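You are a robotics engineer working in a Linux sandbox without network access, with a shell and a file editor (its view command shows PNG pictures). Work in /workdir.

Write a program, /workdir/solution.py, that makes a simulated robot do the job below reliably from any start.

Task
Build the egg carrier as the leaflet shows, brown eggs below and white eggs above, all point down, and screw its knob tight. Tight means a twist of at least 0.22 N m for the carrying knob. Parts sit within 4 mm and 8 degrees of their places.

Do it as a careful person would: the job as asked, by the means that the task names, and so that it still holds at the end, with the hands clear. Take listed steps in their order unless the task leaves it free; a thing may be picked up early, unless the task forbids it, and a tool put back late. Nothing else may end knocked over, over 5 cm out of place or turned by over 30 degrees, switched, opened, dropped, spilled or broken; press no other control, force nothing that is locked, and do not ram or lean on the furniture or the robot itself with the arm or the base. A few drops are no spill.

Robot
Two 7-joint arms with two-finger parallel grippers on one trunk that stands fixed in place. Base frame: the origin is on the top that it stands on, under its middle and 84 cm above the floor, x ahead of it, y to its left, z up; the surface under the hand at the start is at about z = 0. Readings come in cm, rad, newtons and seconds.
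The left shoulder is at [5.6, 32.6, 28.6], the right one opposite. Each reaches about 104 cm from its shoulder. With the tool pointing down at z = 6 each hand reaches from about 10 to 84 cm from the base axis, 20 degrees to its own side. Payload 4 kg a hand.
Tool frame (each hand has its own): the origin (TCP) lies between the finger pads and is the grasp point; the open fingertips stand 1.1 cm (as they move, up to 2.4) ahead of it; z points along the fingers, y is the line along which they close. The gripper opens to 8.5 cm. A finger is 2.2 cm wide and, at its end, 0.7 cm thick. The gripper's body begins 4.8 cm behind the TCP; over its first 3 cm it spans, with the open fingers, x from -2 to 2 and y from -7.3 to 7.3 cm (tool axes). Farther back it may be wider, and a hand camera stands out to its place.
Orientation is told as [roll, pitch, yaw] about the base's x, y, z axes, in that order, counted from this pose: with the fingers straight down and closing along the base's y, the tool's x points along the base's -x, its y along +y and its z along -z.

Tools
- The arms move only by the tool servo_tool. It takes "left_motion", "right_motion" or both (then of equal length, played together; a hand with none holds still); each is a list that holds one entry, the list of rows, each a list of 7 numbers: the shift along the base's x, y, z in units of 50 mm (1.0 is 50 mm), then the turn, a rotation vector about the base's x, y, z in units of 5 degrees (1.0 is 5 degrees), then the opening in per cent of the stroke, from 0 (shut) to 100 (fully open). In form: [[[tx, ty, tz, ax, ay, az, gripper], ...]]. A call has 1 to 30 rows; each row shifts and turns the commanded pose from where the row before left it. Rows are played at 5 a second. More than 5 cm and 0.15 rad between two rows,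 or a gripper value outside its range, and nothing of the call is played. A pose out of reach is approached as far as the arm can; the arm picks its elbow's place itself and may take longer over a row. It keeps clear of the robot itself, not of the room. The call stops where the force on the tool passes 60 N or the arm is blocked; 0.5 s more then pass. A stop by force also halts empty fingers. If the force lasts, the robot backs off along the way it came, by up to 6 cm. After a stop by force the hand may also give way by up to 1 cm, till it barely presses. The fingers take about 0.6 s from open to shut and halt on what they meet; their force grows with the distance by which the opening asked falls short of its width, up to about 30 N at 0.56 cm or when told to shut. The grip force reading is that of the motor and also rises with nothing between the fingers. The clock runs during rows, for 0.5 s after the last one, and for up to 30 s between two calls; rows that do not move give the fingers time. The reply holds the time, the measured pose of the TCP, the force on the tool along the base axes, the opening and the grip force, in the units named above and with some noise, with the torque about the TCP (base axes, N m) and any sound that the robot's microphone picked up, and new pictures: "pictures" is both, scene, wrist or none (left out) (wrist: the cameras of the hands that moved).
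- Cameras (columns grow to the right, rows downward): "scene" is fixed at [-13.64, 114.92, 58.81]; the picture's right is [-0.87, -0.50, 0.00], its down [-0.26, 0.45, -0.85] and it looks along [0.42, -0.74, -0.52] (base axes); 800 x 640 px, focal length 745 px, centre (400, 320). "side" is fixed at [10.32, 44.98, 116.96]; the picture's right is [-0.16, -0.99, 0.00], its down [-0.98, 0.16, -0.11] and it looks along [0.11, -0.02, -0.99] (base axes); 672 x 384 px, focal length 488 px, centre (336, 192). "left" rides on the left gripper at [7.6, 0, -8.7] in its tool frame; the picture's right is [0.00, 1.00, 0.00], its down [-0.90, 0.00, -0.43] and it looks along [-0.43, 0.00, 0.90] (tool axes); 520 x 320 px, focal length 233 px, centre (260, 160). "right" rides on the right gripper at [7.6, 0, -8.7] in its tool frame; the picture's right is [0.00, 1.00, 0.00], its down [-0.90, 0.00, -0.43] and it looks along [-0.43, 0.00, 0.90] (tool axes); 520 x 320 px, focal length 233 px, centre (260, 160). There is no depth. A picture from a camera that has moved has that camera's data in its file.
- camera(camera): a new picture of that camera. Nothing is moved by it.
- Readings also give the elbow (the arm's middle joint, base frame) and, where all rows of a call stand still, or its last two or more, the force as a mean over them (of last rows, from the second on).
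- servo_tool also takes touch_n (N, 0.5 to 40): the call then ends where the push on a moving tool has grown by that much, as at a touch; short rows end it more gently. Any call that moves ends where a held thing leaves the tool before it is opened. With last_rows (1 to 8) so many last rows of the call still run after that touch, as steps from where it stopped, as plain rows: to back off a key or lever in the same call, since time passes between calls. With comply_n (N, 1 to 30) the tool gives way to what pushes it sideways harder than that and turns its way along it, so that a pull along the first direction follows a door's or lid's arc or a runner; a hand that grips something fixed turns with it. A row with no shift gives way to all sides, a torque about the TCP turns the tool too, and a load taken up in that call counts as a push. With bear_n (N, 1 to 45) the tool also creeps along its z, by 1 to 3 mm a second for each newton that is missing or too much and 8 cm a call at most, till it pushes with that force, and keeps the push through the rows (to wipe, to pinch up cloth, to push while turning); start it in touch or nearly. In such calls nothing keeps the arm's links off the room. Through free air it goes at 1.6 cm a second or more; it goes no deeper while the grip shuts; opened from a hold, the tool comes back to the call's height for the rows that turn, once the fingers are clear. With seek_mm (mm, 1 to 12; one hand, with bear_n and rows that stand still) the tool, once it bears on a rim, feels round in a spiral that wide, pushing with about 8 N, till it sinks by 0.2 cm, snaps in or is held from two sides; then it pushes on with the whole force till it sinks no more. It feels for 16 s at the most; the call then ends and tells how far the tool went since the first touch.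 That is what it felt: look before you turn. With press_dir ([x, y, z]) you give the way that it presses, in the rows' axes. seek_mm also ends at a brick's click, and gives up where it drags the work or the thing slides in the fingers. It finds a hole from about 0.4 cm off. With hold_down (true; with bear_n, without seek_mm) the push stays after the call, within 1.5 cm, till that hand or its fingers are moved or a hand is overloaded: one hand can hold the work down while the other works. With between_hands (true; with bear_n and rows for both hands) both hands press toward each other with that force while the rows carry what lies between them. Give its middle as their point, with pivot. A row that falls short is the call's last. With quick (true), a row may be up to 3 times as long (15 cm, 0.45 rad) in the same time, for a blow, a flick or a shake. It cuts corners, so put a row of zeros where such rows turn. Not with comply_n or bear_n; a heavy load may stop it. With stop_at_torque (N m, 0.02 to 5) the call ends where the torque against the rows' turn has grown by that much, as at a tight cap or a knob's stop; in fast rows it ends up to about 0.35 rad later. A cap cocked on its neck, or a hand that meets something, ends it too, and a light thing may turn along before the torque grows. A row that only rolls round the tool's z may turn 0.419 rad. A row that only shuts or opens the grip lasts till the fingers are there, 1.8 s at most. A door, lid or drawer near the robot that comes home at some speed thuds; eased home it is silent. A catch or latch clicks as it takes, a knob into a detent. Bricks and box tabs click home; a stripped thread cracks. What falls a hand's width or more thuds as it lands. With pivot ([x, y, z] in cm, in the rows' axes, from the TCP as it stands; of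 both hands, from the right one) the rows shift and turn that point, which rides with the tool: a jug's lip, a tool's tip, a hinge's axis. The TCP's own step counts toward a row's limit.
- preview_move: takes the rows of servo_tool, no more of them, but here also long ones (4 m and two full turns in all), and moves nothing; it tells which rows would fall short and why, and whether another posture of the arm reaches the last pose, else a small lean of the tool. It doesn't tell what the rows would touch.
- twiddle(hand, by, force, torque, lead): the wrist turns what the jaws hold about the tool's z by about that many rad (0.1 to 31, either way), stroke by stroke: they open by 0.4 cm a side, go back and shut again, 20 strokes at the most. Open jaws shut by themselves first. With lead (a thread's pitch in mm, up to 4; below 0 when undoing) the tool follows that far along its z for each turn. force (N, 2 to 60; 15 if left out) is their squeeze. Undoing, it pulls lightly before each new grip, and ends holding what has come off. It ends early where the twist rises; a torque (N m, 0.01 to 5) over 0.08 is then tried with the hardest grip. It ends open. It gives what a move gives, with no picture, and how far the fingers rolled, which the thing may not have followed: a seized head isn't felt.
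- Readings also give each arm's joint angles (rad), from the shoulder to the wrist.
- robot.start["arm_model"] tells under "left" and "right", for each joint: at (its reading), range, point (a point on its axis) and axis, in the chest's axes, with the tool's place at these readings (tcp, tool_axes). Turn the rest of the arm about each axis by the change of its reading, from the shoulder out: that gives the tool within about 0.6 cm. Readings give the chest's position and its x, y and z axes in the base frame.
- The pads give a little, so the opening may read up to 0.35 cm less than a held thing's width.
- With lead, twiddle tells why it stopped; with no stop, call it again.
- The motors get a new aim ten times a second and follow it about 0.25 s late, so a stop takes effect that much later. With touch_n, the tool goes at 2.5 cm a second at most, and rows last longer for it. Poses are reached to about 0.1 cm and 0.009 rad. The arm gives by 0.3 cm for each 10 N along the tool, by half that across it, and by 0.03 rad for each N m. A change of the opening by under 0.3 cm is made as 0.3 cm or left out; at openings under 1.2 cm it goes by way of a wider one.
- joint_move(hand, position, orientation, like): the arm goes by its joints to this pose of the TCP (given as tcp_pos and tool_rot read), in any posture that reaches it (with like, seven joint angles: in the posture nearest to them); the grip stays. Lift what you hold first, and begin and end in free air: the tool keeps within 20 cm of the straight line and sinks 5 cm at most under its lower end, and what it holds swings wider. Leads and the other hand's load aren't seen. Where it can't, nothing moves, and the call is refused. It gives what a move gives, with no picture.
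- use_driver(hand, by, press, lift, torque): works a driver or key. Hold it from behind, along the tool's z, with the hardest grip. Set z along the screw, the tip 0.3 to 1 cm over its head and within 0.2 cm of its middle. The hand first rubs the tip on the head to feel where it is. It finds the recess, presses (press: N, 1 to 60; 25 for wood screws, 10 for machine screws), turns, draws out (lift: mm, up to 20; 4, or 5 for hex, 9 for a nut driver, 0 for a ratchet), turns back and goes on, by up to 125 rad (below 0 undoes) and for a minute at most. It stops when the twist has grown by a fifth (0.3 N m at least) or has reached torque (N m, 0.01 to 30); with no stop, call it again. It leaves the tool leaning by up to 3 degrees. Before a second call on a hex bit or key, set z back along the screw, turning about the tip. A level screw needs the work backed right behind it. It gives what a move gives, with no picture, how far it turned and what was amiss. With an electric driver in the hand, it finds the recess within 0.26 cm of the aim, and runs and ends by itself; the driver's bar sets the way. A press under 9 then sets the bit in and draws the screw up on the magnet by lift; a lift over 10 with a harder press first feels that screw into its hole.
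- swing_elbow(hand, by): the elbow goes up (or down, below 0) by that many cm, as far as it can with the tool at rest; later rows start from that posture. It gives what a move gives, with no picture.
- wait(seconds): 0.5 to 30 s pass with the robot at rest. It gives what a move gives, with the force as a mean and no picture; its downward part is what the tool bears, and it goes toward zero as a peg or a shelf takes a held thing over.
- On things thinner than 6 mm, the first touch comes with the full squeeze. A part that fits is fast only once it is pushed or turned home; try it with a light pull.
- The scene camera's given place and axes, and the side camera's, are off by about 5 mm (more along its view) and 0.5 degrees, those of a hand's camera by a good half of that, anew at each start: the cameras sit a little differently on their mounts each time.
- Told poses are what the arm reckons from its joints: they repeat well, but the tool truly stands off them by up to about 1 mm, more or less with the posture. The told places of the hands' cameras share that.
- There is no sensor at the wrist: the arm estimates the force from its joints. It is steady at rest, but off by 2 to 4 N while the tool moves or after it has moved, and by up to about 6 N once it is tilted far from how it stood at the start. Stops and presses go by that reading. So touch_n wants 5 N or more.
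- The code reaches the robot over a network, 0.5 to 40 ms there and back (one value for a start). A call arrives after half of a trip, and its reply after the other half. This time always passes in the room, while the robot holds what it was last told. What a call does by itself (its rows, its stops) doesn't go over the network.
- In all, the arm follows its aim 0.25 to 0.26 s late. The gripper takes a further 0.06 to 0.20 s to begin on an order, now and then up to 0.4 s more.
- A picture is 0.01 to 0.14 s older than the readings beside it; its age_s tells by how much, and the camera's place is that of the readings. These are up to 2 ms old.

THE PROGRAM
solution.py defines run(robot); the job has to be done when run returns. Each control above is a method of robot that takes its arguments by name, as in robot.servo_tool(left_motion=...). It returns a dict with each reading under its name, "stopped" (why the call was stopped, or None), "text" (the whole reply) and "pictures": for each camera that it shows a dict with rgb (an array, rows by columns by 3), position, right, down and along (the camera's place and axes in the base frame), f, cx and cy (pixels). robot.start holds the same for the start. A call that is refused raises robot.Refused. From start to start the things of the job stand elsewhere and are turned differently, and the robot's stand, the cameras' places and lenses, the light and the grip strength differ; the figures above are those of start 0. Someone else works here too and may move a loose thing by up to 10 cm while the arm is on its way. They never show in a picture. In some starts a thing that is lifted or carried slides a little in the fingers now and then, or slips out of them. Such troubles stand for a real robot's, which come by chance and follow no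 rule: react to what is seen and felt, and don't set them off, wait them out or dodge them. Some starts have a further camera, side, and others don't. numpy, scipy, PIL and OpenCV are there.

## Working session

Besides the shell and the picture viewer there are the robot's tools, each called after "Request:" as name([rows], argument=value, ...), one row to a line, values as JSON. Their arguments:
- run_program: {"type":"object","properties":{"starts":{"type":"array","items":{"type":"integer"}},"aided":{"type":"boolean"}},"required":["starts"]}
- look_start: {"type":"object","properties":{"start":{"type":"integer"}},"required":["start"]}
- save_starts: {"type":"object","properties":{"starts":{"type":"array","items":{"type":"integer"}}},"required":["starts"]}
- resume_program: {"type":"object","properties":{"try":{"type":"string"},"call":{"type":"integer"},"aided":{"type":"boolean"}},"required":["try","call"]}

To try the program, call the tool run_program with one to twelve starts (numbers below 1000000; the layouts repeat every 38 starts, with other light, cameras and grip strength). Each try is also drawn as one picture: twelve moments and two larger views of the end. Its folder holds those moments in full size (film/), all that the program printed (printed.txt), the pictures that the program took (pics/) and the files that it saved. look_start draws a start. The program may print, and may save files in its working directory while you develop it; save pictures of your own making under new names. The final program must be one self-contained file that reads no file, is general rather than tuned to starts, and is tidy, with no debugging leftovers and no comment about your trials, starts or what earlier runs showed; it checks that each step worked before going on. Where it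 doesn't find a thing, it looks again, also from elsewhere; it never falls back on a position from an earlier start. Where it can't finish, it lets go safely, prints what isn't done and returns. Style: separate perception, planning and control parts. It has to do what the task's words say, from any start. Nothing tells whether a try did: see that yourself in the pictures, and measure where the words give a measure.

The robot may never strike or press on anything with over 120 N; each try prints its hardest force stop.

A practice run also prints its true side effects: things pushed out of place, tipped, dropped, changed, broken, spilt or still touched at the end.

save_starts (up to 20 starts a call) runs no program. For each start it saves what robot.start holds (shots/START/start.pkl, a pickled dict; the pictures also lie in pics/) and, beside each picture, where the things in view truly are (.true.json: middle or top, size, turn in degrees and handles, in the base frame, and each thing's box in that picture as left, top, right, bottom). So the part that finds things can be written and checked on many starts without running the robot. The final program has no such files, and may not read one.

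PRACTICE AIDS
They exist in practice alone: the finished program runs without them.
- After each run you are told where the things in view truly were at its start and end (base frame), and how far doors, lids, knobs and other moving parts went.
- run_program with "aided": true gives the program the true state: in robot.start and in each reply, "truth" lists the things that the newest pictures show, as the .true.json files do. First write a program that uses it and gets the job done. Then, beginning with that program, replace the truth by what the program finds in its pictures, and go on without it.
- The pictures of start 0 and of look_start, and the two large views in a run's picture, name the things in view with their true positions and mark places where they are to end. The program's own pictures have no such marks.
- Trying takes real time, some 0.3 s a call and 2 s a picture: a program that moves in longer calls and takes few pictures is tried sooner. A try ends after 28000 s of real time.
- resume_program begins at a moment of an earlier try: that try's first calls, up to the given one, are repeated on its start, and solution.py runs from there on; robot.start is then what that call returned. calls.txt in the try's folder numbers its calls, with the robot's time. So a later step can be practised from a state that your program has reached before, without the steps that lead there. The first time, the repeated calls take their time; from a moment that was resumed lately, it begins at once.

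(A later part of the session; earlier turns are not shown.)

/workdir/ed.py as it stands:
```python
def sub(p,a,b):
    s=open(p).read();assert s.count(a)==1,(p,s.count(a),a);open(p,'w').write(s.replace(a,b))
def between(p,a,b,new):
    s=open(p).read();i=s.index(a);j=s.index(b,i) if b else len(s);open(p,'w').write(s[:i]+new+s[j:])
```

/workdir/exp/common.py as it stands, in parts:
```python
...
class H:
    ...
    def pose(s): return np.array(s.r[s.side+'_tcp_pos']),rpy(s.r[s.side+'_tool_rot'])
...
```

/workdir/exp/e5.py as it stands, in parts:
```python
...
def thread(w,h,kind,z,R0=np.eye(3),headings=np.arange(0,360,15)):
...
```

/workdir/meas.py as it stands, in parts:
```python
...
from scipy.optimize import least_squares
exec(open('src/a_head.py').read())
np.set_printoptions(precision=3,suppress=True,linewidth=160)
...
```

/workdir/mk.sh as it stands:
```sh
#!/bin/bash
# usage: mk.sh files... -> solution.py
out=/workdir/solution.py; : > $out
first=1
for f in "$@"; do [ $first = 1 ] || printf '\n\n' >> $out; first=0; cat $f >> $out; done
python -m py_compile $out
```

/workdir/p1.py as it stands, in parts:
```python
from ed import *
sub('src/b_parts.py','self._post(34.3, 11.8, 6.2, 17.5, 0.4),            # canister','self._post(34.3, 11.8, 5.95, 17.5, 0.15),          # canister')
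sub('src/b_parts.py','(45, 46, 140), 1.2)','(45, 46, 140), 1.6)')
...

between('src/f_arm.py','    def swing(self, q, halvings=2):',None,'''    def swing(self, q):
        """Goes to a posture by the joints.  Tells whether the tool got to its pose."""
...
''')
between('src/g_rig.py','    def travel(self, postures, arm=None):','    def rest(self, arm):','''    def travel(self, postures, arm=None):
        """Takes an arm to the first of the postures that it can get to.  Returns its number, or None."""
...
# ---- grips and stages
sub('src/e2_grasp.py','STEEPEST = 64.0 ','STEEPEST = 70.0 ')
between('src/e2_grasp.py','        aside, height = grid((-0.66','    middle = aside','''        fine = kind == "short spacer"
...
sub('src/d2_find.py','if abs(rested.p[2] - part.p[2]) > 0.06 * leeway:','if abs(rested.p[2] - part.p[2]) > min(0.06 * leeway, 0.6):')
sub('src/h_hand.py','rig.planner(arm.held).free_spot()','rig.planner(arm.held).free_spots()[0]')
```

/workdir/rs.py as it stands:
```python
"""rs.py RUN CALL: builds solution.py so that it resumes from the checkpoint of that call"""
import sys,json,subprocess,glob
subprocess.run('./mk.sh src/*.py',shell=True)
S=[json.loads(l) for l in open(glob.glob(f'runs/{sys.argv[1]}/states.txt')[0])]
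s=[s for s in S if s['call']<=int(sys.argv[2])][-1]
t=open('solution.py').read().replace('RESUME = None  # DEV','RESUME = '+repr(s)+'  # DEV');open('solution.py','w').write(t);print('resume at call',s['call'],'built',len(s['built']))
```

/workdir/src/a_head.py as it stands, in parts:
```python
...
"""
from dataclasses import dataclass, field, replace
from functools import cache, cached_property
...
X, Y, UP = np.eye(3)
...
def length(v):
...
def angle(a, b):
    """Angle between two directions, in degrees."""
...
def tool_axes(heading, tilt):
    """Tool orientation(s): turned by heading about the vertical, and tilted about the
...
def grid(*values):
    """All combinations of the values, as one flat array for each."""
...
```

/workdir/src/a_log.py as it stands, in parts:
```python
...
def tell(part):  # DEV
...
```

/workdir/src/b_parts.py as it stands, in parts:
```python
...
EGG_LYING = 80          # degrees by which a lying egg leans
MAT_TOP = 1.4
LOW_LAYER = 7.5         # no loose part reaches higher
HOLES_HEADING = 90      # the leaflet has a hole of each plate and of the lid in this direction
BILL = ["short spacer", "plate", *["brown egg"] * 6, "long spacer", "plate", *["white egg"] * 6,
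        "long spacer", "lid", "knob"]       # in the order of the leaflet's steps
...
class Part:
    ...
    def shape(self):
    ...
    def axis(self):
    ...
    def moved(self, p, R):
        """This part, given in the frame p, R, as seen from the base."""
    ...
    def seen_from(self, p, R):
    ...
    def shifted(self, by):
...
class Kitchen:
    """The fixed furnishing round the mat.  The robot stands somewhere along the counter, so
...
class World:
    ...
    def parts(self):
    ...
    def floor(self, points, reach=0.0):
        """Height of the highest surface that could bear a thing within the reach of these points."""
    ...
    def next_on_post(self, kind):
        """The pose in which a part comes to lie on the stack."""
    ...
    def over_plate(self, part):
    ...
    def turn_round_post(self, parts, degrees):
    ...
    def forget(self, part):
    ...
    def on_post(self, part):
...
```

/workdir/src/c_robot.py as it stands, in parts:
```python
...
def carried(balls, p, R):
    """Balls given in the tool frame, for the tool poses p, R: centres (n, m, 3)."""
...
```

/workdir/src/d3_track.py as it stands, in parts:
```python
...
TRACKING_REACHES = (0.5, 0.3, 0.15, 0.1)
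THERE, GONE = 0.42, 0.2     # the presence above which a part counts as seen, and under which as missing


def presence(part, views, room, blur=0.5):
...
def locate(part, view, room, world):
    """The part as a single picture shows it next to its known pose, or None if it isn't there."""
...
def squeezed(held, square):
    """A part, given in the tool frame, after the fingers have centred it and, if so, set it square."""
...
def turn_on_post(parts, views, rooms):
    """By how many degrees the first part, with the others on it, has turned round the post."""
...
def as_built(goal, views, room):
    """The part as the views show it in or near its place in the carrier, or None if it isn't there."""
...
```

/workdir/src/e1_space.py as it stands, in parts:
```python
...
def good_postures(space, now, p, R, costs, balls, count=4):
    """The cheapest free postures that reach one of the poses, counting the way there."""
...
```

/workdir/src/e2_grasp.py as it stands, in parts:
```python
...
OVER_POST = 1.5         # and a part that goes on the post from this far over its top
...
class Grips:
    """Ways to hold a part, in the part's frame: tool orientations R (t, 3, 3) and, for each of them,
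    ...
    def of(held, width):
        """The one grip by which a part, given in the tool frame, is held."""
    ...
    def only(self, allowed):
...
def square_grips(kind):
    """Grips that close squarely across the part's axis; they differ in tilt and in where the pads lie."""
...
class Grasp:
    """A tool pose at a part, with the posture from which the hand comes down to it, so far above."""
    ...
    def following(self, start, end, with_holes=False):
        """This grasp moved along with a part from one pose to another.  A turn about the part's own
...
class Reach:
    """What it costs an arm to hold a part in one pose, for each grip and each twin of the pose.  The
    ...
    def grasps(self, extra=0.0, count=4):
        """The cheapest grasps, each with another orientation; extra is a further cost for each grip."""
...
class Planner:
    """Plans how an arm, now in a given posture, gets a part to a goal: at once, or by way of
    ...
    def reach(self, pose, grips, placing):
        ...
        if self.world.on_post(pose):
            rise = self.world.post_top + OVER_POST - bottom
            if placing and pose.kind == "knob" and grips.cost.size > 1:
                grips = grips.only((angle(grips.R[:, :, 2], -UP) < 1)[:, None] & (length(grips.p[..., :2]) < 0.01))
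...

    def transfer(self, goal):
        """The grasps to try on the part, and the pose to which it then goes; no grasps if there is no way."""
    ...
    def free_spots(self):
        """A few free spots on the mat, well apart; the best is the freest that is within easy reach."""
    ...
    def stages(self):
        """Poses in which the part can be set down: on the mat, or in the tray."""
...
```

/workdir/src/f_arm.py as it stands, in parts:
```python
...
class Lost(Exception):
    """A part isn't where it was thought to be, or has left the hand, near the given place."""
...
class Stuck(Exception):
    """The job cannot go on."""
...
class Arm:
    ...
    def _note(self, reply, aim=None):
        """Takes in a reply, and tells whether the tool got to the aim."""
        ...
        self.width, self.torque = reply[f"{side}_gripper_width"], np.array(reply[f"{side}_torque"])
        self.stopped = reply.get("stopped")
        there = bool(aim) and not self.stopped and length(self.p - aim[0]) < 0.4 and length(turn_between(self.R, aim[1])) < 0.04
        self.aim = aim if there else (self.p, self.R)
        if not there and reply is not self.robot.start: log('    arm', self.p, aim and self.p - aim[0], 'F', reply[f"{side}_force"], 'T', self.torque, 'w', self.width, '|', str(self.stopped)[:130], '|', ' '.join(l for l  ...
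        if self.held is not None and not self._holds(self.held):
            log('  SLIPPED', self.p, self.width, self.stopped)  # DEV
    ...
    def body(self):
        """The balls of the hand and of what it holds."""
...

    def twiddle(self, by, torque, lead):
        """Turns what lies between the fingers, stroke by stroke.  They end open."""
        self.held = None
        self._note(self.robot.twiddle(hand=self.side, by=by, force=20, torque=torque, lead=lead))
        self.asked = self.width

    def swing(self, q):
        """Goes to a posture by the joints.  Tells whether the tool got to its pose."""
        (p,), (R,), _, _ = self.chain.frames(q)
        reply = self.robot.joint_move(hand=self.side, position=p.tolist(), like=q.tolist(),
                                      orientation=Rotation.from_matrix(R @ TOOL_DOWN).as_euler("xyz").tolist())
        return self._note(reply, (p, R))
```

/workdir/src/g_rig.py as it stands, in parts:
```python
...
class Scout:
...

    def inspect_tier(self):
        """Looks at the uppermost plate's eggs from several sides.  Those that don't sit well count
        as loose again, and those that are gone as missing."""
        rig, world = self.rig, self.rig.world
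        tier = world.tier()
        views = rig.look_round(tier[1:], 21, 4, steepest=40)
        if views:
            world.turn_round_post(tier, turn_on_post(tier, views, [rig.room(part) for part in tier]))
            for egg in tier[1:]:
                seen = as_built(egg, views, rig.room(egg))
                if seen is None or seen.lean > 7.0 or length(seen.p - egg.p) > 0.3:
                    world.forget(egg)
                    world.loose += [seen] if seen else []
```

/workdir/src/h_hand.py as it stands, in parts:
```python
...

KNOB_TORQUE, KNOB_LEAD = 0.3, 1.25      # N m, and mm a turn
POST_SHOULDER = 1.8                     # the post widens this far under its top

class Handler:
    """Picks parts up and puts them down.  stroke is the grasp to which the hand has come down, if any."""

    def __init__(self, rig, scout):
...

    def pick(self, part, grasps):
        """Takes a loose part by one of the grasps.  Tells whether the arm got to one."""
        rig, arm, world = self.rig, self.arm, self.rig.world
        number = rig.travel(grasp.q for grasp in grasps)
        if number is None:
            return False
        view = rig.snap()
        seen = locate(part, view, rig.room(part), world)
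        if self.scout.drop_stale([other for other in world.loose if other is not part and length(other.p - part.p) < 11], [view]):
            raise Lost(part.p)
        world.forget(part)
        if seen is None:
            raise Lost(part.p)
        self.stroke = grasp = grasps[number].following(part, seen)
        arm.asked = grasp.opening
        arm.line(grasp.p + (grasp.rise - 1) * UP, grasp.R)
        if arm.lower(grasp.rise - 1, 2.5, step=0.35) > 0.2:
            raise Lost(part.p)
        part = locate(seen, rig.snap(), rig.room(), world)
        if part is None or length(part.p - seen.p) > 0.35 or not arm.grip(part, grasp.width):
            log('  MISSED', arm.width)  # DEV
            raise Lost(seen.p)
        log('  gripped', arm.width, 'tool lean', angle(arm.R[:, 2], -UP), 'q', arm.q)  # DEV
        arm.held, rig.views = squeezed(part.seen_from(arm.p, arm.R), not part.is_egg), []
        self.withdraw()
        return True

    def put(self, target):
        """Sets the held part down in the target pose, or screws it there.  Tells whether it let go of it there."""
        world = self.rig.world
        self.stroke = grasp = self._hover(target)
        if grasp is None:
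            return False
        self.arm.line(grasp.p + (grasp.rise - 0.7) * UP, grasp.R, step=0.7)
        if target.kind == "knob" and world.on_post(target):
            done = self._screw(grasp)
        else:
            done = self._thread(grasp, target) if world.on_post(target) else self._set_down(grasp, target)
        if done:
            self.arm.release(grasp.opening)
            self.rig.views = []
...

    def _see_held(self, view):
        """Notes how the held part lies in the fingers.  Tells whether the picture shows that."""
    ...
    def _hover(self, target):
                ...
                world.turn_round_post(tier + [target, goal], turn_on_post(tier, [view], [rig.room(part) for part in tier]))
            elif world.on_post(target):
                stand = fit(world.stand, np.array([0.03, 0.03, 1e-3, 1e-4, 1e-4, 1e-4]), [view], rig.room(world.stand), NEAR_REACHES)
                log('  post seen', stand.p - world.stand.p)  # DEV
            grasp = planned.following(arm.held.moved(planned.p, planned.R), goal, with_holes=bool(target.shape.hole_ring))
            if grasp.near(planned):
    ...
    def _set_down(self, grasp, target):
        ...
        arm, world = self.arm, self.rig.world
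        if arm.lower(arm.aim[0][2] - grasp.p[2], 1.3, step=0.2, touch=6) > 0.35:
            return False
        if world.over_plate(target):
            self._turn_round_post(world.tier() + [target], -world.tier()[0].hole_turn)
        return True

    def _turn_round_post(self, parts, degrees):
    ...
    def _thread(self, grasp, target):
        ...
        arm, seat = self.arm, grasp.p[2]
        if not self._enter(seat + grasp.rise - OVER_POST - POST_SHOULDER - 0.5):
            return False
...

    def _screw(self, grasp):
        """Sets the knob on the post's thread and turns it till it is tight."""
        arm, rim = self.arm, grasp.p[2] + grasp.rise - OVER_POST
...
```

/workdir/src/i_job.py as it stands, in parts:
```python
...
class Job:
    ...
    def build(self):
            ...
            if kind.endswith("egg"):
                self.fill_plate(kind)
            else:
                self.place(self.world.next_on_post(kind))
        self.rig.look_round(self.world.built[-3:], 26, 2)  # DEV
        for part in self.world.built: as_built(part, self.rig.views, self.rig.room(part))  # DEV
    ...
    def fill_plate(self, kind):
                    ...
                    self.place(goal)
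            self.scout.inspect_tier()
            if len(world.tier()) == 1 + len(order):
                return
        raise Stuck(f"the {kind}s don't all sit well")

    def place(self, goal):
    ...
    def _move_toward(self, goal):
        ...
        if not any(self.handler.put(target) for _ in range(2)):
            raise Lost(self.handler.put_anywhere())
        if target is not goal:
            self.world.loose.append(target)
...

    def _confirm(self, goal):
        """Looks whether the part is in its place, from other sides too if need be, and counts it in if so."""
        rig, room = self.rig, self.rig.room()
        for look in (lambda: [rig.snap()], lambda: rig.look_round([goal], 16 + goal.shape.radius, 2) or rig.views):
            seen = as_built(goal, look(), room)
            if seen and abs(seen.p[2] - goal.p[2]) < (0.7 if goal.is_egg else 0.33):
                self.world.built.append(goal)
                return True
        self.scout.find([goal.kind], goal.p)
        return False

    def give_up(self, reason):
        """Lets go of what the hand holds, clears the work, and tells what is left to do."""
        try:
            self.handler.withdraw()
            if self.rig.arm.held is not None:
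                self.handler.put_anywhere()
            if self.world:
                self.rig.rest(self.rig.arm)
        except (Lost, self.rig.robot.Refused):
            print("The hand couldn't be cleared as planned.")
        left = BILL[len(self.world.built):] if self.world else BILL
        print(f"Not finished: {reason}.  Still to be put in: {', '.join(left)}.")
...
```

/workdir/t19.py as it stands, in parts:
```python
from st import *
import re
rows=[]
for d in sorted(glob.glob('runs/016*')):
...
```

Request:
resume_program(try="018_start26", call=443, aided=true)

```text
start 26: the program ran to its end; ended at 1171 s after 22 calls; force stops 0; side effects: none; picture: runs/019_start26/film.png
truly, at the start (base frame, cm): short spacer middle [40.1, 44.2, 2.4], turned -15.0 degrees; egg plate middle [38.5, 26.5, 2.5], turned -90.0 degrees; brown egg middle [24.0, 86.8, 4.6], turned -90.0 degrees; brown egg middle [24.0, 80.8, 4.6], turned -90.0 degrees; brown egg middle [24.0, 74.8, 4.6], turned -90.0 degrees; brown egg middle [30.0, 86.8, 4.6], turned -90.0 degrees; brown egg middle [26.2, 49.4, 4.2], turned 29.0 degrees; brown egg middle [30.0, 74.8, 4.6], turned -90.0 degrees; long spacer middle [31.0, 40.9, 3.5], turned -110.0 degrees; egg plate middle [17.7, 11.9, 2.5], turned -178.0 degrees; white egg middle [36.0, 86.8, 4.6], turned -90.0 degrees; white egg middle [36.0, 80.8, 4.6], turned -90.0 degrees; white egg middle [35.9, 49.5, 4.2], turned 159.0 degrees; white egg middle [42.0, 86.8, 4.6], turned -90.0 degrees; white egg middle [42.0, 80.8, 4.6], turned -90.0 degrees; white egg middle [42.0, 74.8, 4.6], turned -90.0 degrees
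truly, at the end (base frame, cm): egg plate middle [27.0, 61.5, 5.7], turned -33.0 degrees; brown egg middle [22.2, 59.1, 6.0], turned 83.0 degrees; brown egg middle [31.4, 58.6, 6.1], turned -124.0 degrees; brown egg middle [26.7, 56.2, 6.0], turned -172.0 degrees; brown egg middle [31.7, 63.9, 6.0], turned 153.0 degrees; brown egg middle [27.3, 66.8, 6.0], turned 8.0 degrees; brown egg middle [22.5, 64.4, 6.1], turned -168.0 degrees; long spacer middle [27.0, 61.5, 8.9], turned -81.0 degrees; egg plate middle [27.0, 61.5, 12.1], turned -34.0 degrees; white egg middle [22.2, 59.2, 12.4], turned 172.0 degrees; white egg middle [22.6, 64.4, 12.5], turned -126.0 degrees; white egg middle [27.4, 66.7, 12.4], turned 119.0 degrees; white egg middle [31.8, 63.8, 12.5], turned 159.0 degrees; white egg middle [31.4, 58.5, 12.5], turned -36.0 degrees; white egg middle [26.6, 56.2, 12.4], turned -16.0 degrees; long spacer middle [27.0, 61.5, 15.3], turned 111.0 degrees
open yaw -2.232 T [-0.1, 0.66, 0.03] F [3.3, 0.9, 1.6] w 5.21 0.0 z 24.11 | 
shut yaw -2.232 T [-0.09, 0.66, -0.01] F [3.4, 0.8, 1.8] w 3.46 24.5 z 24.12 | 
step0 yaw -2.244 T [-0.08, 0.66, 0.22] F [3.5, 0.6, 1.7] w 3.46 24.6 z 24.12 | 
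step1 yaw -2.264 T [-0.06, 0.61, 0.2] F [3.1, 0.7, 1.6] w 3.46 24.9 z 24.11 | 
step2 yaw -2.285 T [-0.11, 0.48, 0.23] F [2.8, 1.1, 1.5] w 3.46 24.9 z 24.11 | 
step3 yaw -2.306 T [-0.03, 0.48, 0.27] F [2.8, 0.7, 1.7] w 3.46 24.7 z 24.11 | 
step4 yaw -2.325 T [-0.01, 0.48, 0.31] F [2.6, 0.4, 1.3] w 3.46 25.2 z 24.11 | 
step5 yaw -2.346 T [-0.06, 0.46, 0.31] F [2.7, 0.1, 1.9] w 3.46 24.7 z 24.11 | 
step6 yaw -2.365 T [-0.24, 0.28, 0.32] F [1.6, 1.0, 1.4] w 3.46 24.5 z 24.11 | 
step7 yaw -2.384 T [-0.17, 0.44, 0.36] F [2.1, 0.8, 1.5] w 3.46 24.3 z 24.11 | 
step8 yaw -2.403 T [-0.19, 0.42, 0.24] F [1.9, 0.7, 1.9] w 3.46 24.9 z 24.11 | 
step9 yaw -2.422 T [-0.25, 0.42, 0.27] F [2.2, 1.2, 1.7] w 3.46 24.4 z 24.11 | 
step10 yaw -2.442 T [-0.27, 0.35, 0.21] F [1.7, 1.4, 1.8] w 3.46 24.7 z 24.11 | 
step11 yaw -2.461 T [-0.25, 0.36, 0.29] F [1.4, 1.1, 2.6] w 3.46 24.4 z 24.11 | 
step12 yaw -2.482 T [-0.17, 0.39, 0.34] F [1.7, 0.7, 2.8] w 3.46 24.4 z 24.11 | 
step13 yaw -2.501 T [-0.16, 0.38, 0.31] F [1.8, 0.9, 2.7] w 3.46 24.5 z 24.11 | 
open yaw -2.511 T [-0.14, 0.34, 0.05] F [1.8, 1.0, 2.3] w 5.08 0.1 z 24.11 | 
tw0.4 yaw -2.564 T [-0.02, 0.48, 0.08] F [2.4, 0.4, 2.7] w 5.15 0.3 z 24.1 | fingers rolled: 0.017 strokes: 2 stopped: the twist at the wrist rose to the torque asked for
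tw0.5 yaw -2.712 T [-0.08, 0.43, 0.03] F [1.8, 0.8, 2.6] w 5.15 0.1 z 24.1 | fingers rolled: 0.017 strokes: 2 stopped: the twist at the wrist rose to the torque asked for
tw0.7 yaw -3.1 T [-0.09, 0.41, -0.03] F [2.2, 0.1, 2.2] w 5.21 0.0 z 24.08 | fingers rolled: 0.279 strokes: 2 stopped: the twist at the wrist rose to the torque asked for
tw1.0 yaw -2.988 T [0.07, 0.51, 0.04] F [2.0, 0.3, 4.0] w 5.15 0.0 z 24.05 | fingers rolled: 1.78 strokes: 4 stopped: it turns too hard, or the strokes slip, at about 0.80 N m
tw1.5 yaw 2.398 T [-0.15, 0.57, 0.05] F [2.7, 1.1, 1.6] w 5.28 0.1 z 24.06 | fingers rolled: 3.002 strokes: 3
```

```bash
cd /workdir; grep -h -B3 -A6 SLIPPED runs/01[56]_*/log.txt | cut -c1-230 | head -70; grep -c "" runs/016_*/log.txt
```

```text
[306 p66 t766 c83]   locate brown egg [29.96 76.67  4.62] lean 0.1 (err [-0.04 -0.03  0.02] true 0) moved [0.05 0.02 0.02] presence 0.73
[307 p66 t767 c83]   gripped 4.24 tool lean 7.51 q [-1.09  0.68  0.04  1.78 -0.18  0.58 -2.39]
[308 p66 t768 c83]     arm [29.76 76.6  11.5 ] [ 0.01  0.04 -1.72] F [1.3, -0.9, 0.5] T [0.14 0.19 0.  ] w 3.92 | stopped in row 4 (left hand): the held thing left the tool; the commanded pose is now the measured one | left joints
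[308 p66 t768 c83]   SLIPPED [29.76 76.6  11.5 ] 3.92 stopped in row 4 (left hand): the held thing left the tool; the commanded pose is now the measured one
[308 p66 t768 c83]   LOST [29.76 76.6  11.5 ]
[316 p69 t795 c84] found 13.0 ['brown egg [29.87 76.64  4.55] lean 0.1 (err [-0.03 -0.06 -0.05] true 2)'] missing []
[316 p69 t795 c84] == PLACE brown egg [27.01 46.12  6.12]
[316 p69 t795 c85]   options [np.float64(3.4)]
[316 p69 t795 c85]   take brown egg [29.87 76.64  4.55] lean 0.1 (err [-0.03 -0.06 -0.05] true 2) 4 to goal
[318 p70 t798 c85]   locate brown egg [29.91 76.68  4.59] lean 0.1 (err [ 0.01 -0.02 -0.01] true 2) moved [0.03 0.03 0.04] presence 0.68
runs/016_start0/log.txt:49
runs/016_start10/log.txt:147
runs/016_start12/log.txt:243
runs/016_start2/log.txt:223
runs/016_start20/log.txt:222
runs/016_start26/log.txt:250
runs/016_start29/log.txt:313
runs/016_start3/log.txt:371
```

```bash
cd /workdir; rm -rf src_bak3; cp -r src src_bak3; cat > p2.py <<'E'
from ed import *
sub('src/a_head.py','from dataclasses import','import re\nfrom dataclasses import')
sub('src/b_parts.py','MAT_TOP = 1.4\n','KNOB_THREAD = 0.74      # the knob is screwed down by this much\nMAT_TOP = 1.4\n')
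# planner
between('src/e2_grasp.py','''            rise = self.world.post_top + OVER_POST - bottom
''','''    def transfer(''','''            rise = max(self.world.post_top + OVER_POST - bottom, 0 if placing else 4.5)
        return Reach(space, self.now, pose, grips, play, rise)

    def from_above(self):
        """The grasps that have the tool in line with the part's axis."""
        grips = square_grips(self.part.kind)
        in_line = (angle(grips.R[:, :, 2], -UP) < 1)[:, None] & (length(grips.p[..., :2]) < 0.01)
        return list(self.reach(self.part, grips.only(in_line), False).grasps())

    def refuge(self, grips):
        """The stage on which the part, held like that, is best set down; None if there is none."""
        costs = [(self.reach(stage, grips, True).cost.min() + stage.lean / 30, stage) for stage in self.stages()]
        cost, stage = min(costs, key=lambda pair: pair[0])
        return stage if np.isfinite(cost) else None

''')
# arm
between('src/f_arm.py','    def twiddle(','    def swing(','''    def twiddle(self, by, torque, lead):
        """Turns what lies between the fingers, stroke by stroke; they end open.  Returns the twist
        that stopped it, or 0."""
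        self.held = None
        self._note(self.robot.twiddle(hand=self.side, by=by, force=20, torque=torque, lead=lead))
        self.asked, reason = self.width, self.stopped or ""
        if "rose to the torque" in reason:
            return torque
        slip = re.search(r"at about ([\\d.]+) N m", reason)
        return float(slip[1]) if slip else 0.0

''')
# handler
H='src/h_hand.py'
between(H,'KNOB_TORQUE, KNOB_LEAD','\n\nclass Handler','''TIGHT, KNOB_TORQUE = 0.3, 0.45      # N m: the least twist that counts, and the one asked for
KNOB_LEAD = 1.25                    # mm a turn
POST_SHOULDER = 1.8                 # the post widens this far under its top
''')
between(H,'    def pick(','    def _see_held(','''    def pick(self, part, grasps):
        """Lifts a loose part by one of the grasps.  Tells whether the arm got to one."""
        if not self._take_hold(part, grasps):
            return False
        self.withdraw()
        return True

    def put(self, target):
        """Sets the held part down in the target pose.  Tells whether it let go of it there."""
        self.stroke = grasp = self._hover(target)
        if grasp is None:
            return False
        self.arm.line(grasp.p + (grasp.rise - 0.7) * UP, grasp.R, step=0.7)
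        done = self._thread(grasp, target) if self.rig.world.on_post(target) else self._set_down(grasp, target)
        if done:
            self.arm.release(grasp.opening)
            self.rig.views = []
        self.withdraw()
        return done

    def put_aside(self):
        """Sets the held part down where it can be taken anew, and returns its pose there."""
        arm = self.arm
        stage = self.rig.planner(arm.held.moved(arm.p, arm.R)).refuge(Grips.of(arm.held, arm.width))
        log('  aside', stage and tell(stage))  # DEV
        if stage and self.put(stage):
            return stage
        raise Lost(self._put_anywhere())

    def tighten(self, knob):
        """Screws down the knob that stands on the post's thread.  Tells whether it got tight."""
        arm = self.arm
        if not self._take_hold(knob, self.rig.planner(knob).from_above()):
            return False
        arm.lower(0.25, 0.25, step=0.15, touch=6)
        log('  knob on', arm.p - knob.p)  # DEV
        tight = any(arm.twiddle(12.5, KNOB_TORQUE, KNOB_LEAD) >= TIGHT for _ in range(6))
        self.withdraw()
        return tight

    def _take_hold(self, part, grasps):
        """Comes down on a part and grips it.  Tells whether the arm got to one of the grasps."""
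        rig, arm, world = self.rig, self.arm, self.rig.world
        number = rig.travel(grasp.q for grasp in grasps)
        if number is None:
            return False
        view = rig.snap()
        seen = locate(part, view, rig.room(part), world)
        if self.scout.drop_stale([other for other in world.loose if other is not part and length(other.p - part.p) < 11], [view]):
            raise Lost(part.p)
        world.forget(part)
        if seen is None:
            raise Lost(part.p)
        self.stroke = grasp = grasps[number].following(part, seen)
        arm.asked = grasp.opening
        arm.line(grasp.p + (grasp.rise - 1) * UP, grasp.R)
        if arm.lower(grasp.rise - 1, 2.5, step=0.35) > 0.2:
            raise Lost(part.p)
        part = locate(seen, rig.snap(), rig.room(), world)
        if part is None or length(part.p - seen.p) > 0.35 or not arm.grip(part, grasp.width):
            log('  MISSED', arm.width)  # DEV
            raise Lost(seen.p)
        log('  gripped', arm.width, 'tool lean', angle(arm.R[:, 2], -UP), 'q', arm.q)  # DEV
        arm.held, rig.views = squeezed(part.seen_from(arm.p, arm.R), not part.is_egg), []
        return True

    def _put_anywhere(self):
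        """Sets the held part down on a free spot, however it lies in the fingers.  Returns the spot."""
        rig, arm = self.rig, self.arm
        spot = rig.planner(arm.held).free_spots()[0]
        R = tool_axes(*grid(np.arange(0, 360, 30), np.arange(-60, 61, 15)))
        depth = -(carried(arm.body(), 0 * R[:, 0], R)[..., 2] - arm.body()[:, 3]).min(1)
        p = spot - (R @ arm.held.p) * (1, 1, 0) + (LOW_LAYER + 1.5 + depth[:, None]) * UP
        askew = np.abs(angle(R @ arm.held.axis, UP) - EGG_LYING * arm.held.is_egg)
        rig.travel(good_postures(rig.space(arm), arm.q, p, R, depth + R[:, 2] @ arm.held.p + askew / 30, arm.body()))
        lowest = (carried(arm.body(), arm.p[None], arm.R[None])[0, :, 2] - arm.body()[:, 3]).min()
        drop = lowest - rig.world.floor(arm.p)
        self.stroke = Grasp(arm.p - drop * UP, arm.R, arm.q, drop, arm.width, arm.width + 1.5)
        arm.lower(drop + 1.0, 2.5)
        arm.release(self.stroke.opening)
        self.withdraw()
        return arm.p

''')
between(H,'            elif world.on_post(target):\n                stand','            grasp = planned.following','')
sub(H,'''        if arm.lower(arm.aim[0][2] - grasp.p[2], 1.3, step=0.2, touch=6) > 0.35:
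            return False
        if world.over_plate(target):
            self._turn_round_post(world.tier() + [target], -world.tier()[0].hole_turn)
        return True
''','''        left = arm.lower(arm.aim[0][2] - grasp.p[2], 1.3, step=0.2, touch=6)
        if not world.over_plate(target):
            return left < 1.0
        if left < 0.35:
            self._turn_round_post(world.tier() + [target], -world.tier()[0].hole_turn)
        return left < 0.35
''')
sub(H,'if not self._enter(seat + grasp.rise - OVER_POST - POST_SHOULDER - 0.5):','if not self._enter(seat + max(grasp.rise - OVER_POST - POST_SHOULDER - 0.5, 0.22)):')
between(H,'\n    def _screw(',None,'')
# scout
between('src/g_rig.py','    def inspect_tier(',None,'''    def inspect_tier(self):
        """Looks at the uppermost plate's eggs from several sides, and closer at those in doubt.
        Returns each one that doesn't sit well, with how it was seen: None if it is gone."""
        rig, world = self.rig, self.rig.world
        tier, faults = world.tier(), []
        views = rig.look_round(tier[1:], 21, 4, steepest=40) or rig.views
        world.turn_round_post(tier, turn_on_post(tier, views, [rig.room(part) for part in tier]))
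        for egg in tier[1:]:
            if not sits_well(as_built(egg, views, rig.room(egg)), egg, 0.75):
                views = views + rig.look_round([egg], 17, 3, steepest=35)
                seen = as_built(egg, views, rig.room(egg))
                faults += [] if sits_well(seen, egg, 1.0) else [(egg, seen)]
        return faults
''')
open('src/d3_track.py','a').write('''

def sits_well(seen, goal, share):
    """Whether a part, if it was seen at all, uses no more than this share of the tolerance of its place."""
    if seen is None:
        return False
    askew = max(seen.lean, abs(seen.hole_turn) if goal.shape.hole_ring else 0)
    return length(seen.p - goal.p) < share * TOLERANCE and askew < share * TOLERANCE_DEGREES
''')
sub('src/d3_track.py','under which as missing\n','under which as missing\nTOLERANCE, TOLERANCE_DEGREES = 0.4, 8.0\n')
# job
J='src/i_job.py'
sub(J,'''                self.fill_plate(kind)
            else:''','''                self.fill_plate(kind)
            elif kind == "knob":
                self.screw_on(self.world.next_on_post(kind))
            else:''')
sub(J,'''            self.scout.inspect_tier()
            if len(world.tier()) == 1 + len(order):
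                return
        raise Stuck(f"the {kind}s don't all sit well")
''','''            for egg, seen in self.scout.inspect_tier():
                world.forget(egg)
                if seen and not self.rig.planner(seen).transfer(egg)[0]:
                    print(f"A {kind} seems to sit askew, and can't be reached again between its neighbours.")
                    world.built.append(egg)
                elif seen:
                    world.loose.append(seen)
            if len(world.tier()) == 1 + len(order):
                return
        raise Stuck(f"the {kind}s don't all sit well")

    def screw_on(self, seat):
        """Stands the knob on the post's thread, and turns it down till it is tight on its seat."""
        knob = seat.shifted(KNOB_THREAD * UP)
        self.place(knob)
        for _ in range(3):
            try:
                if self.handler.tighten(knob) and self._confirm(seat):
                    return
                break
            except Lost:
                log('  LOST knob')  # DEV
                self.handler.withdraw()
                self.world.forget(knob)
                if not self._confirm(knob):
                    self.place(knob)
        self.world.forget(knob)
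        raise Stuck("the knob isn't tight on its seat")
''')
sub(J,'            raise Lost(self.handler.put_anywhere())\n','            target = self.handler.put_aside()\n')
between(J,'    def _confirm(','    def give_up(','''    def _confirm(self, goal):
        """Looks whether the part is in its place, from other sides too if need be, and counts it in if
        so.  A plate's turn and its eggs' lean are judged later, when it is full."""
        rig, room = self.rig, self.rig.room()
        for look in (lambda: [rig.snap()], lambda: rig.look_round([goal], 16 + goal.shape.radius, 2) or rig.views):
            seen = as_built(goal, look(), room)
            if seen and abs(seen.p[2] - goal.p[2]) < (0.7 if goal.is_egg else 0.33):
                if goal.kind != "lid" or sits_well(seen, goal, 0.7):
                    self.world.built.append(goal)
                    return True
        if seen:
            self.world.loose.append(seen)
        else:
            self.scout.find([goal.kind], goal.p)
        return False

''')
between(J,'    def give_up(','        left = BILL','''    def give_up(self, reason):
        """Lets go of what the hand holds, clears the work, and tells what is left to do."""
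        rig = self.rig
        for step in (self.handler.withdraw, lambda: rig.arm.held and self.handler.put_aside(), lambda: rig.rest(rig.arm)):
            with suppress(Lost, rig.robot.Refused):
                if self.world:
                    step()
''')
sub('src/a_head.py','from dataclasses import','from contextlib import suppress\nfrom dataclasses import')
E
python p2.py && ./mk.sh src/*.py && cat > t23.py <<'E'
from st import *
w,ch,q,fx,m=state('016_start26',394)
for y0 in (21.5,31.5,41.5,51.5,61.5,71.5):
    d=(y0-w.stand.p[1])*Y
    for p in w.parts(): p.p=p.p+d
    w.kitchen=Kitchen(w.tray);w.loose=[]
    knob=w.next_on_post('knob').shifted(KNOB_THREAD*UP);w.built.append(knob)
    g=Planner(w,ch,q,fx,knob).from_above();print(y0,len(g),[(x.p-knob.p,x.rise,x.q) for x in g[:1]]);w.built.pop()
E
python t23.py; python rs.py 016_start3 456
```

```text
21.5 4 [(array([0.  , 0.  , 2.26]), 4.5, array([-0.82, -0.28, -0.99,  2.02, -0.25,  1.29,  2.54]))]
31.5 4 [(array([0.  , 0.  , 2.26]), 4.5, array([-1.05, -0.32, -0.77,  2.08, -0.23,  1.3 ,  2.46]))]
41.5 4 [(array([0.  , 0.  , 2.26]), 4.5, array([-1.61, -0.3 , -0.89,  2.05, -0.24,  1.29,  2.38]))]
51.5 4 [(array([0.  , 0.  , 2.26]), 4.5, array([-0.72, -0.04,  0.  ,  1.96,  0.  ,  1.22,  2.56]))]
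61.5 4 [(array([0.  , 0.  , 2.26]), 4.5, array([-1.89,  0.37, -1.28,  1.75,  0.37,  1.3 ,  2.36]))]
71.5 4 [(array([0.  , 0.  , 2.26]), 4.5, array([-1.66,  0.47, -0.91,  1.5 ,  0.38,  1.36,  2.56]))]
resume at call 456 built 18
```

Request:
resume_program(try="016_start3", call=456, aided=true)

```text
start 3: the program ran to its end; ended at 1178 s after 41 calls; force stops 0; side effects: none; picture: runs/020_start3/film.png
truly, at the start (base frame, cm): short spacer middle [39.1, 57.5, 2.4], turned 162.0 degrees; egg plate middle [36.7, 43.8, 2.5], turned 9.0 degrees; brown egg middle [24.0, 96.8, 4.6], turned -90.0 degrees; brown egg middle [24.0, 90.8, 4.6], turned -90.0 degrees; brown egg middle [43.3, 74.6, 4.2], turned 68.0 degrees; brown egg middle [30.0, 96.8, 4.6], turned -90.0 degrees; brown egg middle [30.0, 90.8, 4.6], turned -90.0 degrees; brown egg middle [20.0, 58.8, 4.2], turned -164.0 degrees; long spacer middle [29.0, 61.3, 3.5], turned -60.0 degrees; egg plate middle [18.8, 17.3, 2.5], turned -92.0 degrees; white egg middle [36.0, 96.8, 4.6], turned -90.0 degrees; white egg middle [36.0, 90.8, 4.6], turned -90.0 degrees; white egg middle [36.0, 84.8, 4.6], turned -90.0 degrees; white egg middle [47.2, 67.5, 4.2], turned -8.0 degrees; white egg middle [42.0, 90.8, 4.6], turned -90.0 degrees; white egg middle [53.8, 95.8, 2.2], turned 63.0 degrees
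truly, at the end (base frame, cm): short spacer middle [27.0, 71.4, 3.6], turned -167.0 degrees; egg plate middle [27.0, 71.5, 5.7], turned 90.0 degrees; brown egg middle [27.0, 76.8, 6.0], turned -143.0 degrees; brown egg middle [22.4, 68.8, 6.0], turned -139.0 degrees; brown egg middle [31.6, 68.8, 6.0], turned 161.0 degrees; brown egg middle [27.0, 66.2, 6.0], turned -124.0 degrees; brown egg middle [31.6, 74.1, 6.0], turned -139.0 degrees; brown egg middle [22.4, 74.1, 6.1], turned -72.0 degrees; long spacer middle [27.0, 71.5, 8.9], turned -61.0 degrees; egg plate middle [27.0, 71.5, 12.1], turned -150.0 degrees; white egg middle [31.6, 68.9, 12.4], turned -64.0 degrees; white egg middle [27.0, 66.2, 12.4], turned -57.0 degrees; white egg middle [31.6, 74.2, 12.4], turned -94.0 degrees; white egg middle [22.4, 68.9, 12.4], turned 64.0 degrees; white egg middle [22.4, 74.2, 12.4], turned -177.0 degrees; white egg middle [27.0, 76.8, 12.4], turned 147.0 degrees
```

```bash
cd /workdir; cut -c1-330 runs/020_start3/log.txt | grep -v "built .*\(egg\|spacer\)"; cat runs/020_start3/printed.txt | head
```

```text
[456 p0 t923 c1] == PLACE knob [26.99 71.43 22.09]
[456 p0 t923 c3]   options [3.25]
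[456 p0 t923 c3]   take knob [46.59 18.19  3.18] lean 0.0 4 to goal
[460 p1 t932 c3]   locate knob [46.56 18.23  3.2 ] lean 0.0 moved [-0.03  0.04  0.02] presence 0.75
[463 p2 t938 c4]   locate knob [46.58 18.24  3.19] lean 0.0 moved [ 0.03  0.01 -0.01] presence 0.73
[464 p2 t939 c4]   gripped 3.48 tool lean 22.57 q [-1.83 -1.23 -1.61  2.27 -1.69  1.1  -2.09]
[469 p3 t948 c4]   in hand knob [27.07 71.42 24.12] lean 0.3 slid [-0.03 -0.06  0.1 ] [-0.19  0.17  0.08] presence 0.71 misfit 0.19
[469 p3 t948 c4]   hover tool lean 22.71 q [-2.22  0.42 -1.22  1.87  0.18  0.82 -2.5 ]
[472 p4 t950 c4]   in hand knob [27.01 71.41 22.34] lean 0.6 slid [-0.   -0.01 -0.04] [-0.4   0.18  0.21] presence 0.7 misfit 0.2
[473 p4 t952 c4]     arm [25.82 71.07 23.96] [0.08 0.04 0.23] F [2.0, -0.4, 1.5] T [0.29 0.04 0.  ] w 3.48 | stopped in row 5 (left hand): the force on the tool changed by as much as was asked; the commanded pose now lies on the row's line | left joints allow a turn about the tool's z of: [6.283, -1.047] hardest press of base, t
[474 p4 t953 c4]   seated -0.25 tool off plan [ 0.08  0.04 -0.06]
[477 p5 t956 c4]   built knob [27.04 71.45 22.03] lean 0.5 off [ 0.05  0.03 -0.06] presence 0.72 1
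[480 p6 t959 c4]   locate knob [27.04 71.42 22.09] lean 0.8 moved [ 0.06 -0.   -0.  ] presence 0.77
[483 p7 t963 c4]   locate knob [27.02 71.45 22.06] lean 0.2 moved [-0.02  0.03 -0.03] presence 0.78
[484 p7 t964 c4]   gripped 3.59 tool lean 0.92 q [-1.66  0.51 -0.89  1.6   0.4   1.22 -2.44]
[485 p7 t966 c4]     arm [27.01 71.51 24.41] [-0.    0.08  0.32] F [0.0, 0.3, 1.0] T [ 0.21 -0.05  0.15] w 3.59 | stopped in row 3 (left hand): the force on the tool changed by as much as was asked; the commanded pose now lies on the row's line | left joints allow a turn about the tool's z of: [6.109, -0.873] hardest press of ba
[486 p7 t967 c4]     arm [27.01 71.5  24.41] [-0.    0.07  0.32] F [-0.5, 2.0, 0.8] T [ 0.19 -0.04  0.13] w 3.59 | stopped in row 3 (left hand): the force on the tool changed by as much as was asked; the commanded pose now lies on the row's line | left joints allow a turn about the tool's z of: [6.109, -0.873] hardest press of b
[486 p7 t967 c4]   knob on [0.02 0.07 2.32]
[487 p7 t1018 c4]     arm [27.06 71.51 24.28] None F [1.1, 0.0, 0.6] T [0.17 0.18 0.01] w 5.25 | None | hardest press of base, trunk or arm so far: 58 N stops so far: 3 fingers rolled: 12.497 strokes: 5
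[488 p7 t1084 c4]     arm [26.99 71.53 24.08] None F [-0.4, 0.2, 0.4] T [ 0.15  0.03 -0.07] w 5.33 | None | hardest press of base, trunk or arm so far: 58 N stops so far: 3 fingers rolled: 12.497 strokes: 6
[489 p7 t1148 c5]     arm [26.96 71.52 23.97] None F [0.6, -0.1, 0.7] T [0.06 0.18 0.02] w 5.33 | None | hardest press of base, trunk or arm so far: 58 N stops so far: 3 fingers rolled: 12.497 strokes: 6
[490 p7 t1164 c5]     arm [27.   71.56 24.02] None F [0.0, -0.9, 1.1] T [ 0.27  0.01 -0.03] w 5.22 | the twist at the wrist rose to the torque asked for | hardest press of base, trunk or arm so far: 58 N stops so far: 3 fingers rolled: 0.82 strokes: 2
[492 p8 t1165 c5]   built knob [26.96 71.4  21.29] lean 1.4 off [-0.02 -0.03 -0.06] presence 0.51 1
[496 p10 t1175 c6]   built plate [27.01 71.41  5.82] lean 1.1 yaw 29.6 (err [ 0.01 -0.09  0.12] true 0 yaw 30.0) off [ 0.03 -0.01  0.17] presence 0.84 3
[496 p10 t1175 c6]   built plate [27.   71.46 12.04] lean 0.9 yaw 28.8 (err [ 0.   -0.04 -0.06] true 0 yaw 30.0) off [ 0.02  0.04 -0.01] presence 0.8 3
[496 p10 t1175 c6]   built lid [26.96 71.42 18.5 ] lean 0.1 yaw 28.7 off [-0.03 -0.01  0.05] presence 0.73 3
[496 p10 t1175 c6]   built knob [26.98 71.41 21.32] lean 0.3 off [-0.01 -0.01 -0.03] presence 0.61 3
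```

```bash
cd /workdir; python - <<'E'
from ed import *
sub('src/f_arm.py','''        self.stopped = reply.get("stopped")
''','''        self.stopped = reply.get("stopped")
        extras(reply)  # DEV
''')
open('src/a_log.py','a').write('''PRESS = ['']  # DEV
def extras(reply):  # DEV
    lines = [l for l in reply.get('text', '').split('\\n') if l and not l.startswith(('left', 'right', 'time_s', 'chest', 'stopped', 'stops so', 'fingers rolled', 'strokes'))]  # DEV
    press = [l for l in lines if l.startswith('hardest')]  # DEV
    if press and press[0] != PRESS[0]: PRESS[0] = press[0]; log('  !!PRESS', press[0])  # DEV
    if [l for l in lines if l not in press]: log('  !!TEXT', ' '.join(l for l in lines if l not in press)[:200])  # DEV
''')
sub('src/f_arm.py',"""'|', str(self.stopped)[:130], '|', ' '.join(l for l in reply['text'].split('\\n') if not l.startswith(('left_', 'right_', 'time_s', 'chest', 'stopped')))[:330])""","""'|', str(self.stopped).replace('(left hand): the force on the tool changed by as much as was asked; the commanded pose now lies on the row\\'s line', 'touch')[:130], ' '.join(l for l in reply['text'].split('\\n') if l.startswith(('fingers', 'strokes'))))""")
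E
./mk.sh src/*.py; cat > lint.py <<'E'
"""Builds final.py without the DEV lines, and lists names that are unused or undefined."""
import ast,glob,re,builtins,collections
parts=[]
for f in sorted(glob.glob('/workdir/src/*.py')):
    t=''.join(l.replace('#KEEP ','') for l in open(f) if not l.rstrip().endswith('# DEV'))
    if t.strip(): parts.append(t.rstrip()+'\n')
text='\n\n'.join(parts);open('/workdir/final.py','w').write(text);tree=ast.parse(text)
words=collections.Counter(re.findall(r'[A-Za-z_]\w*',text))
defs=set()
for n in ast.walk(tree):
    if isinstance(n,(ast.FunctionDef,ast.ClassDef)): defs.add(n.name)
    elif isinstance(n,ast.Name) and isinstance(n.ctx,ast.Store): defs.add(n.id)
    elif isinstance(n,ast.arg): defs.add(n.arg)
    elif isinstance(n,ast.alias): defs.add(n.asname or n.name)
    elif isinstance(n,ast.ExceptHandler) and n.name: defs.add(n.name)
loads=collections.Counter([n.id for n in ast.walk(tree) if isinstance(n,ast.Name) and isinstance(n.ctx,ast.Load)]+[n.attr for n in ast.walk(tree) if isinstance(n,ast.Attribute) and isinstance(n.ctx,ast.Load)])
attrs={n.attr for n in ast.walk(tree) if isinstance(n,ast.Attribute) and isinstance(n.ctx,ast.Store)}
print('unused',sorted(d for d in defs|attrs if not loads[d] and not d.startswith('__') and d not in('_','run')))
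print('undefined',sorted({n.id for n in ast.walk(tree) if isinstance(n,ast.Name) and isinstance(n.ctx,ast.Load)}-defs-set(dir(builtins))))
for fn in ast.walk(tree):
    if isinstance(fn,ast.FunctionDef):
        st={n.id for n in ast.walk(fn) if isinstance(n,ast.Name) and isinstance(n.ctx,ast.Store)}|{a.arg for a in fn.args.args}
        ld={n.id for n in ast.walk(fn) if isinstance(n,ast.Name) and isinstance(n.ctx,ast.Load)}
        if st-ld-{'_','self'}: print('  local unused',fn.name,st-ld-{'_','self'})
L=text.split('\n');print(len(L),'lines; over 120:',sum(len(l)>120 for l in L),'max',max(map(len,L)))
E
python lint.py
```

```text
unused []
undefined []
  local unused adjust {'mount'}
  local unused _rate_hand {'n'}
2253 lines; over 120: 28 max 138
```

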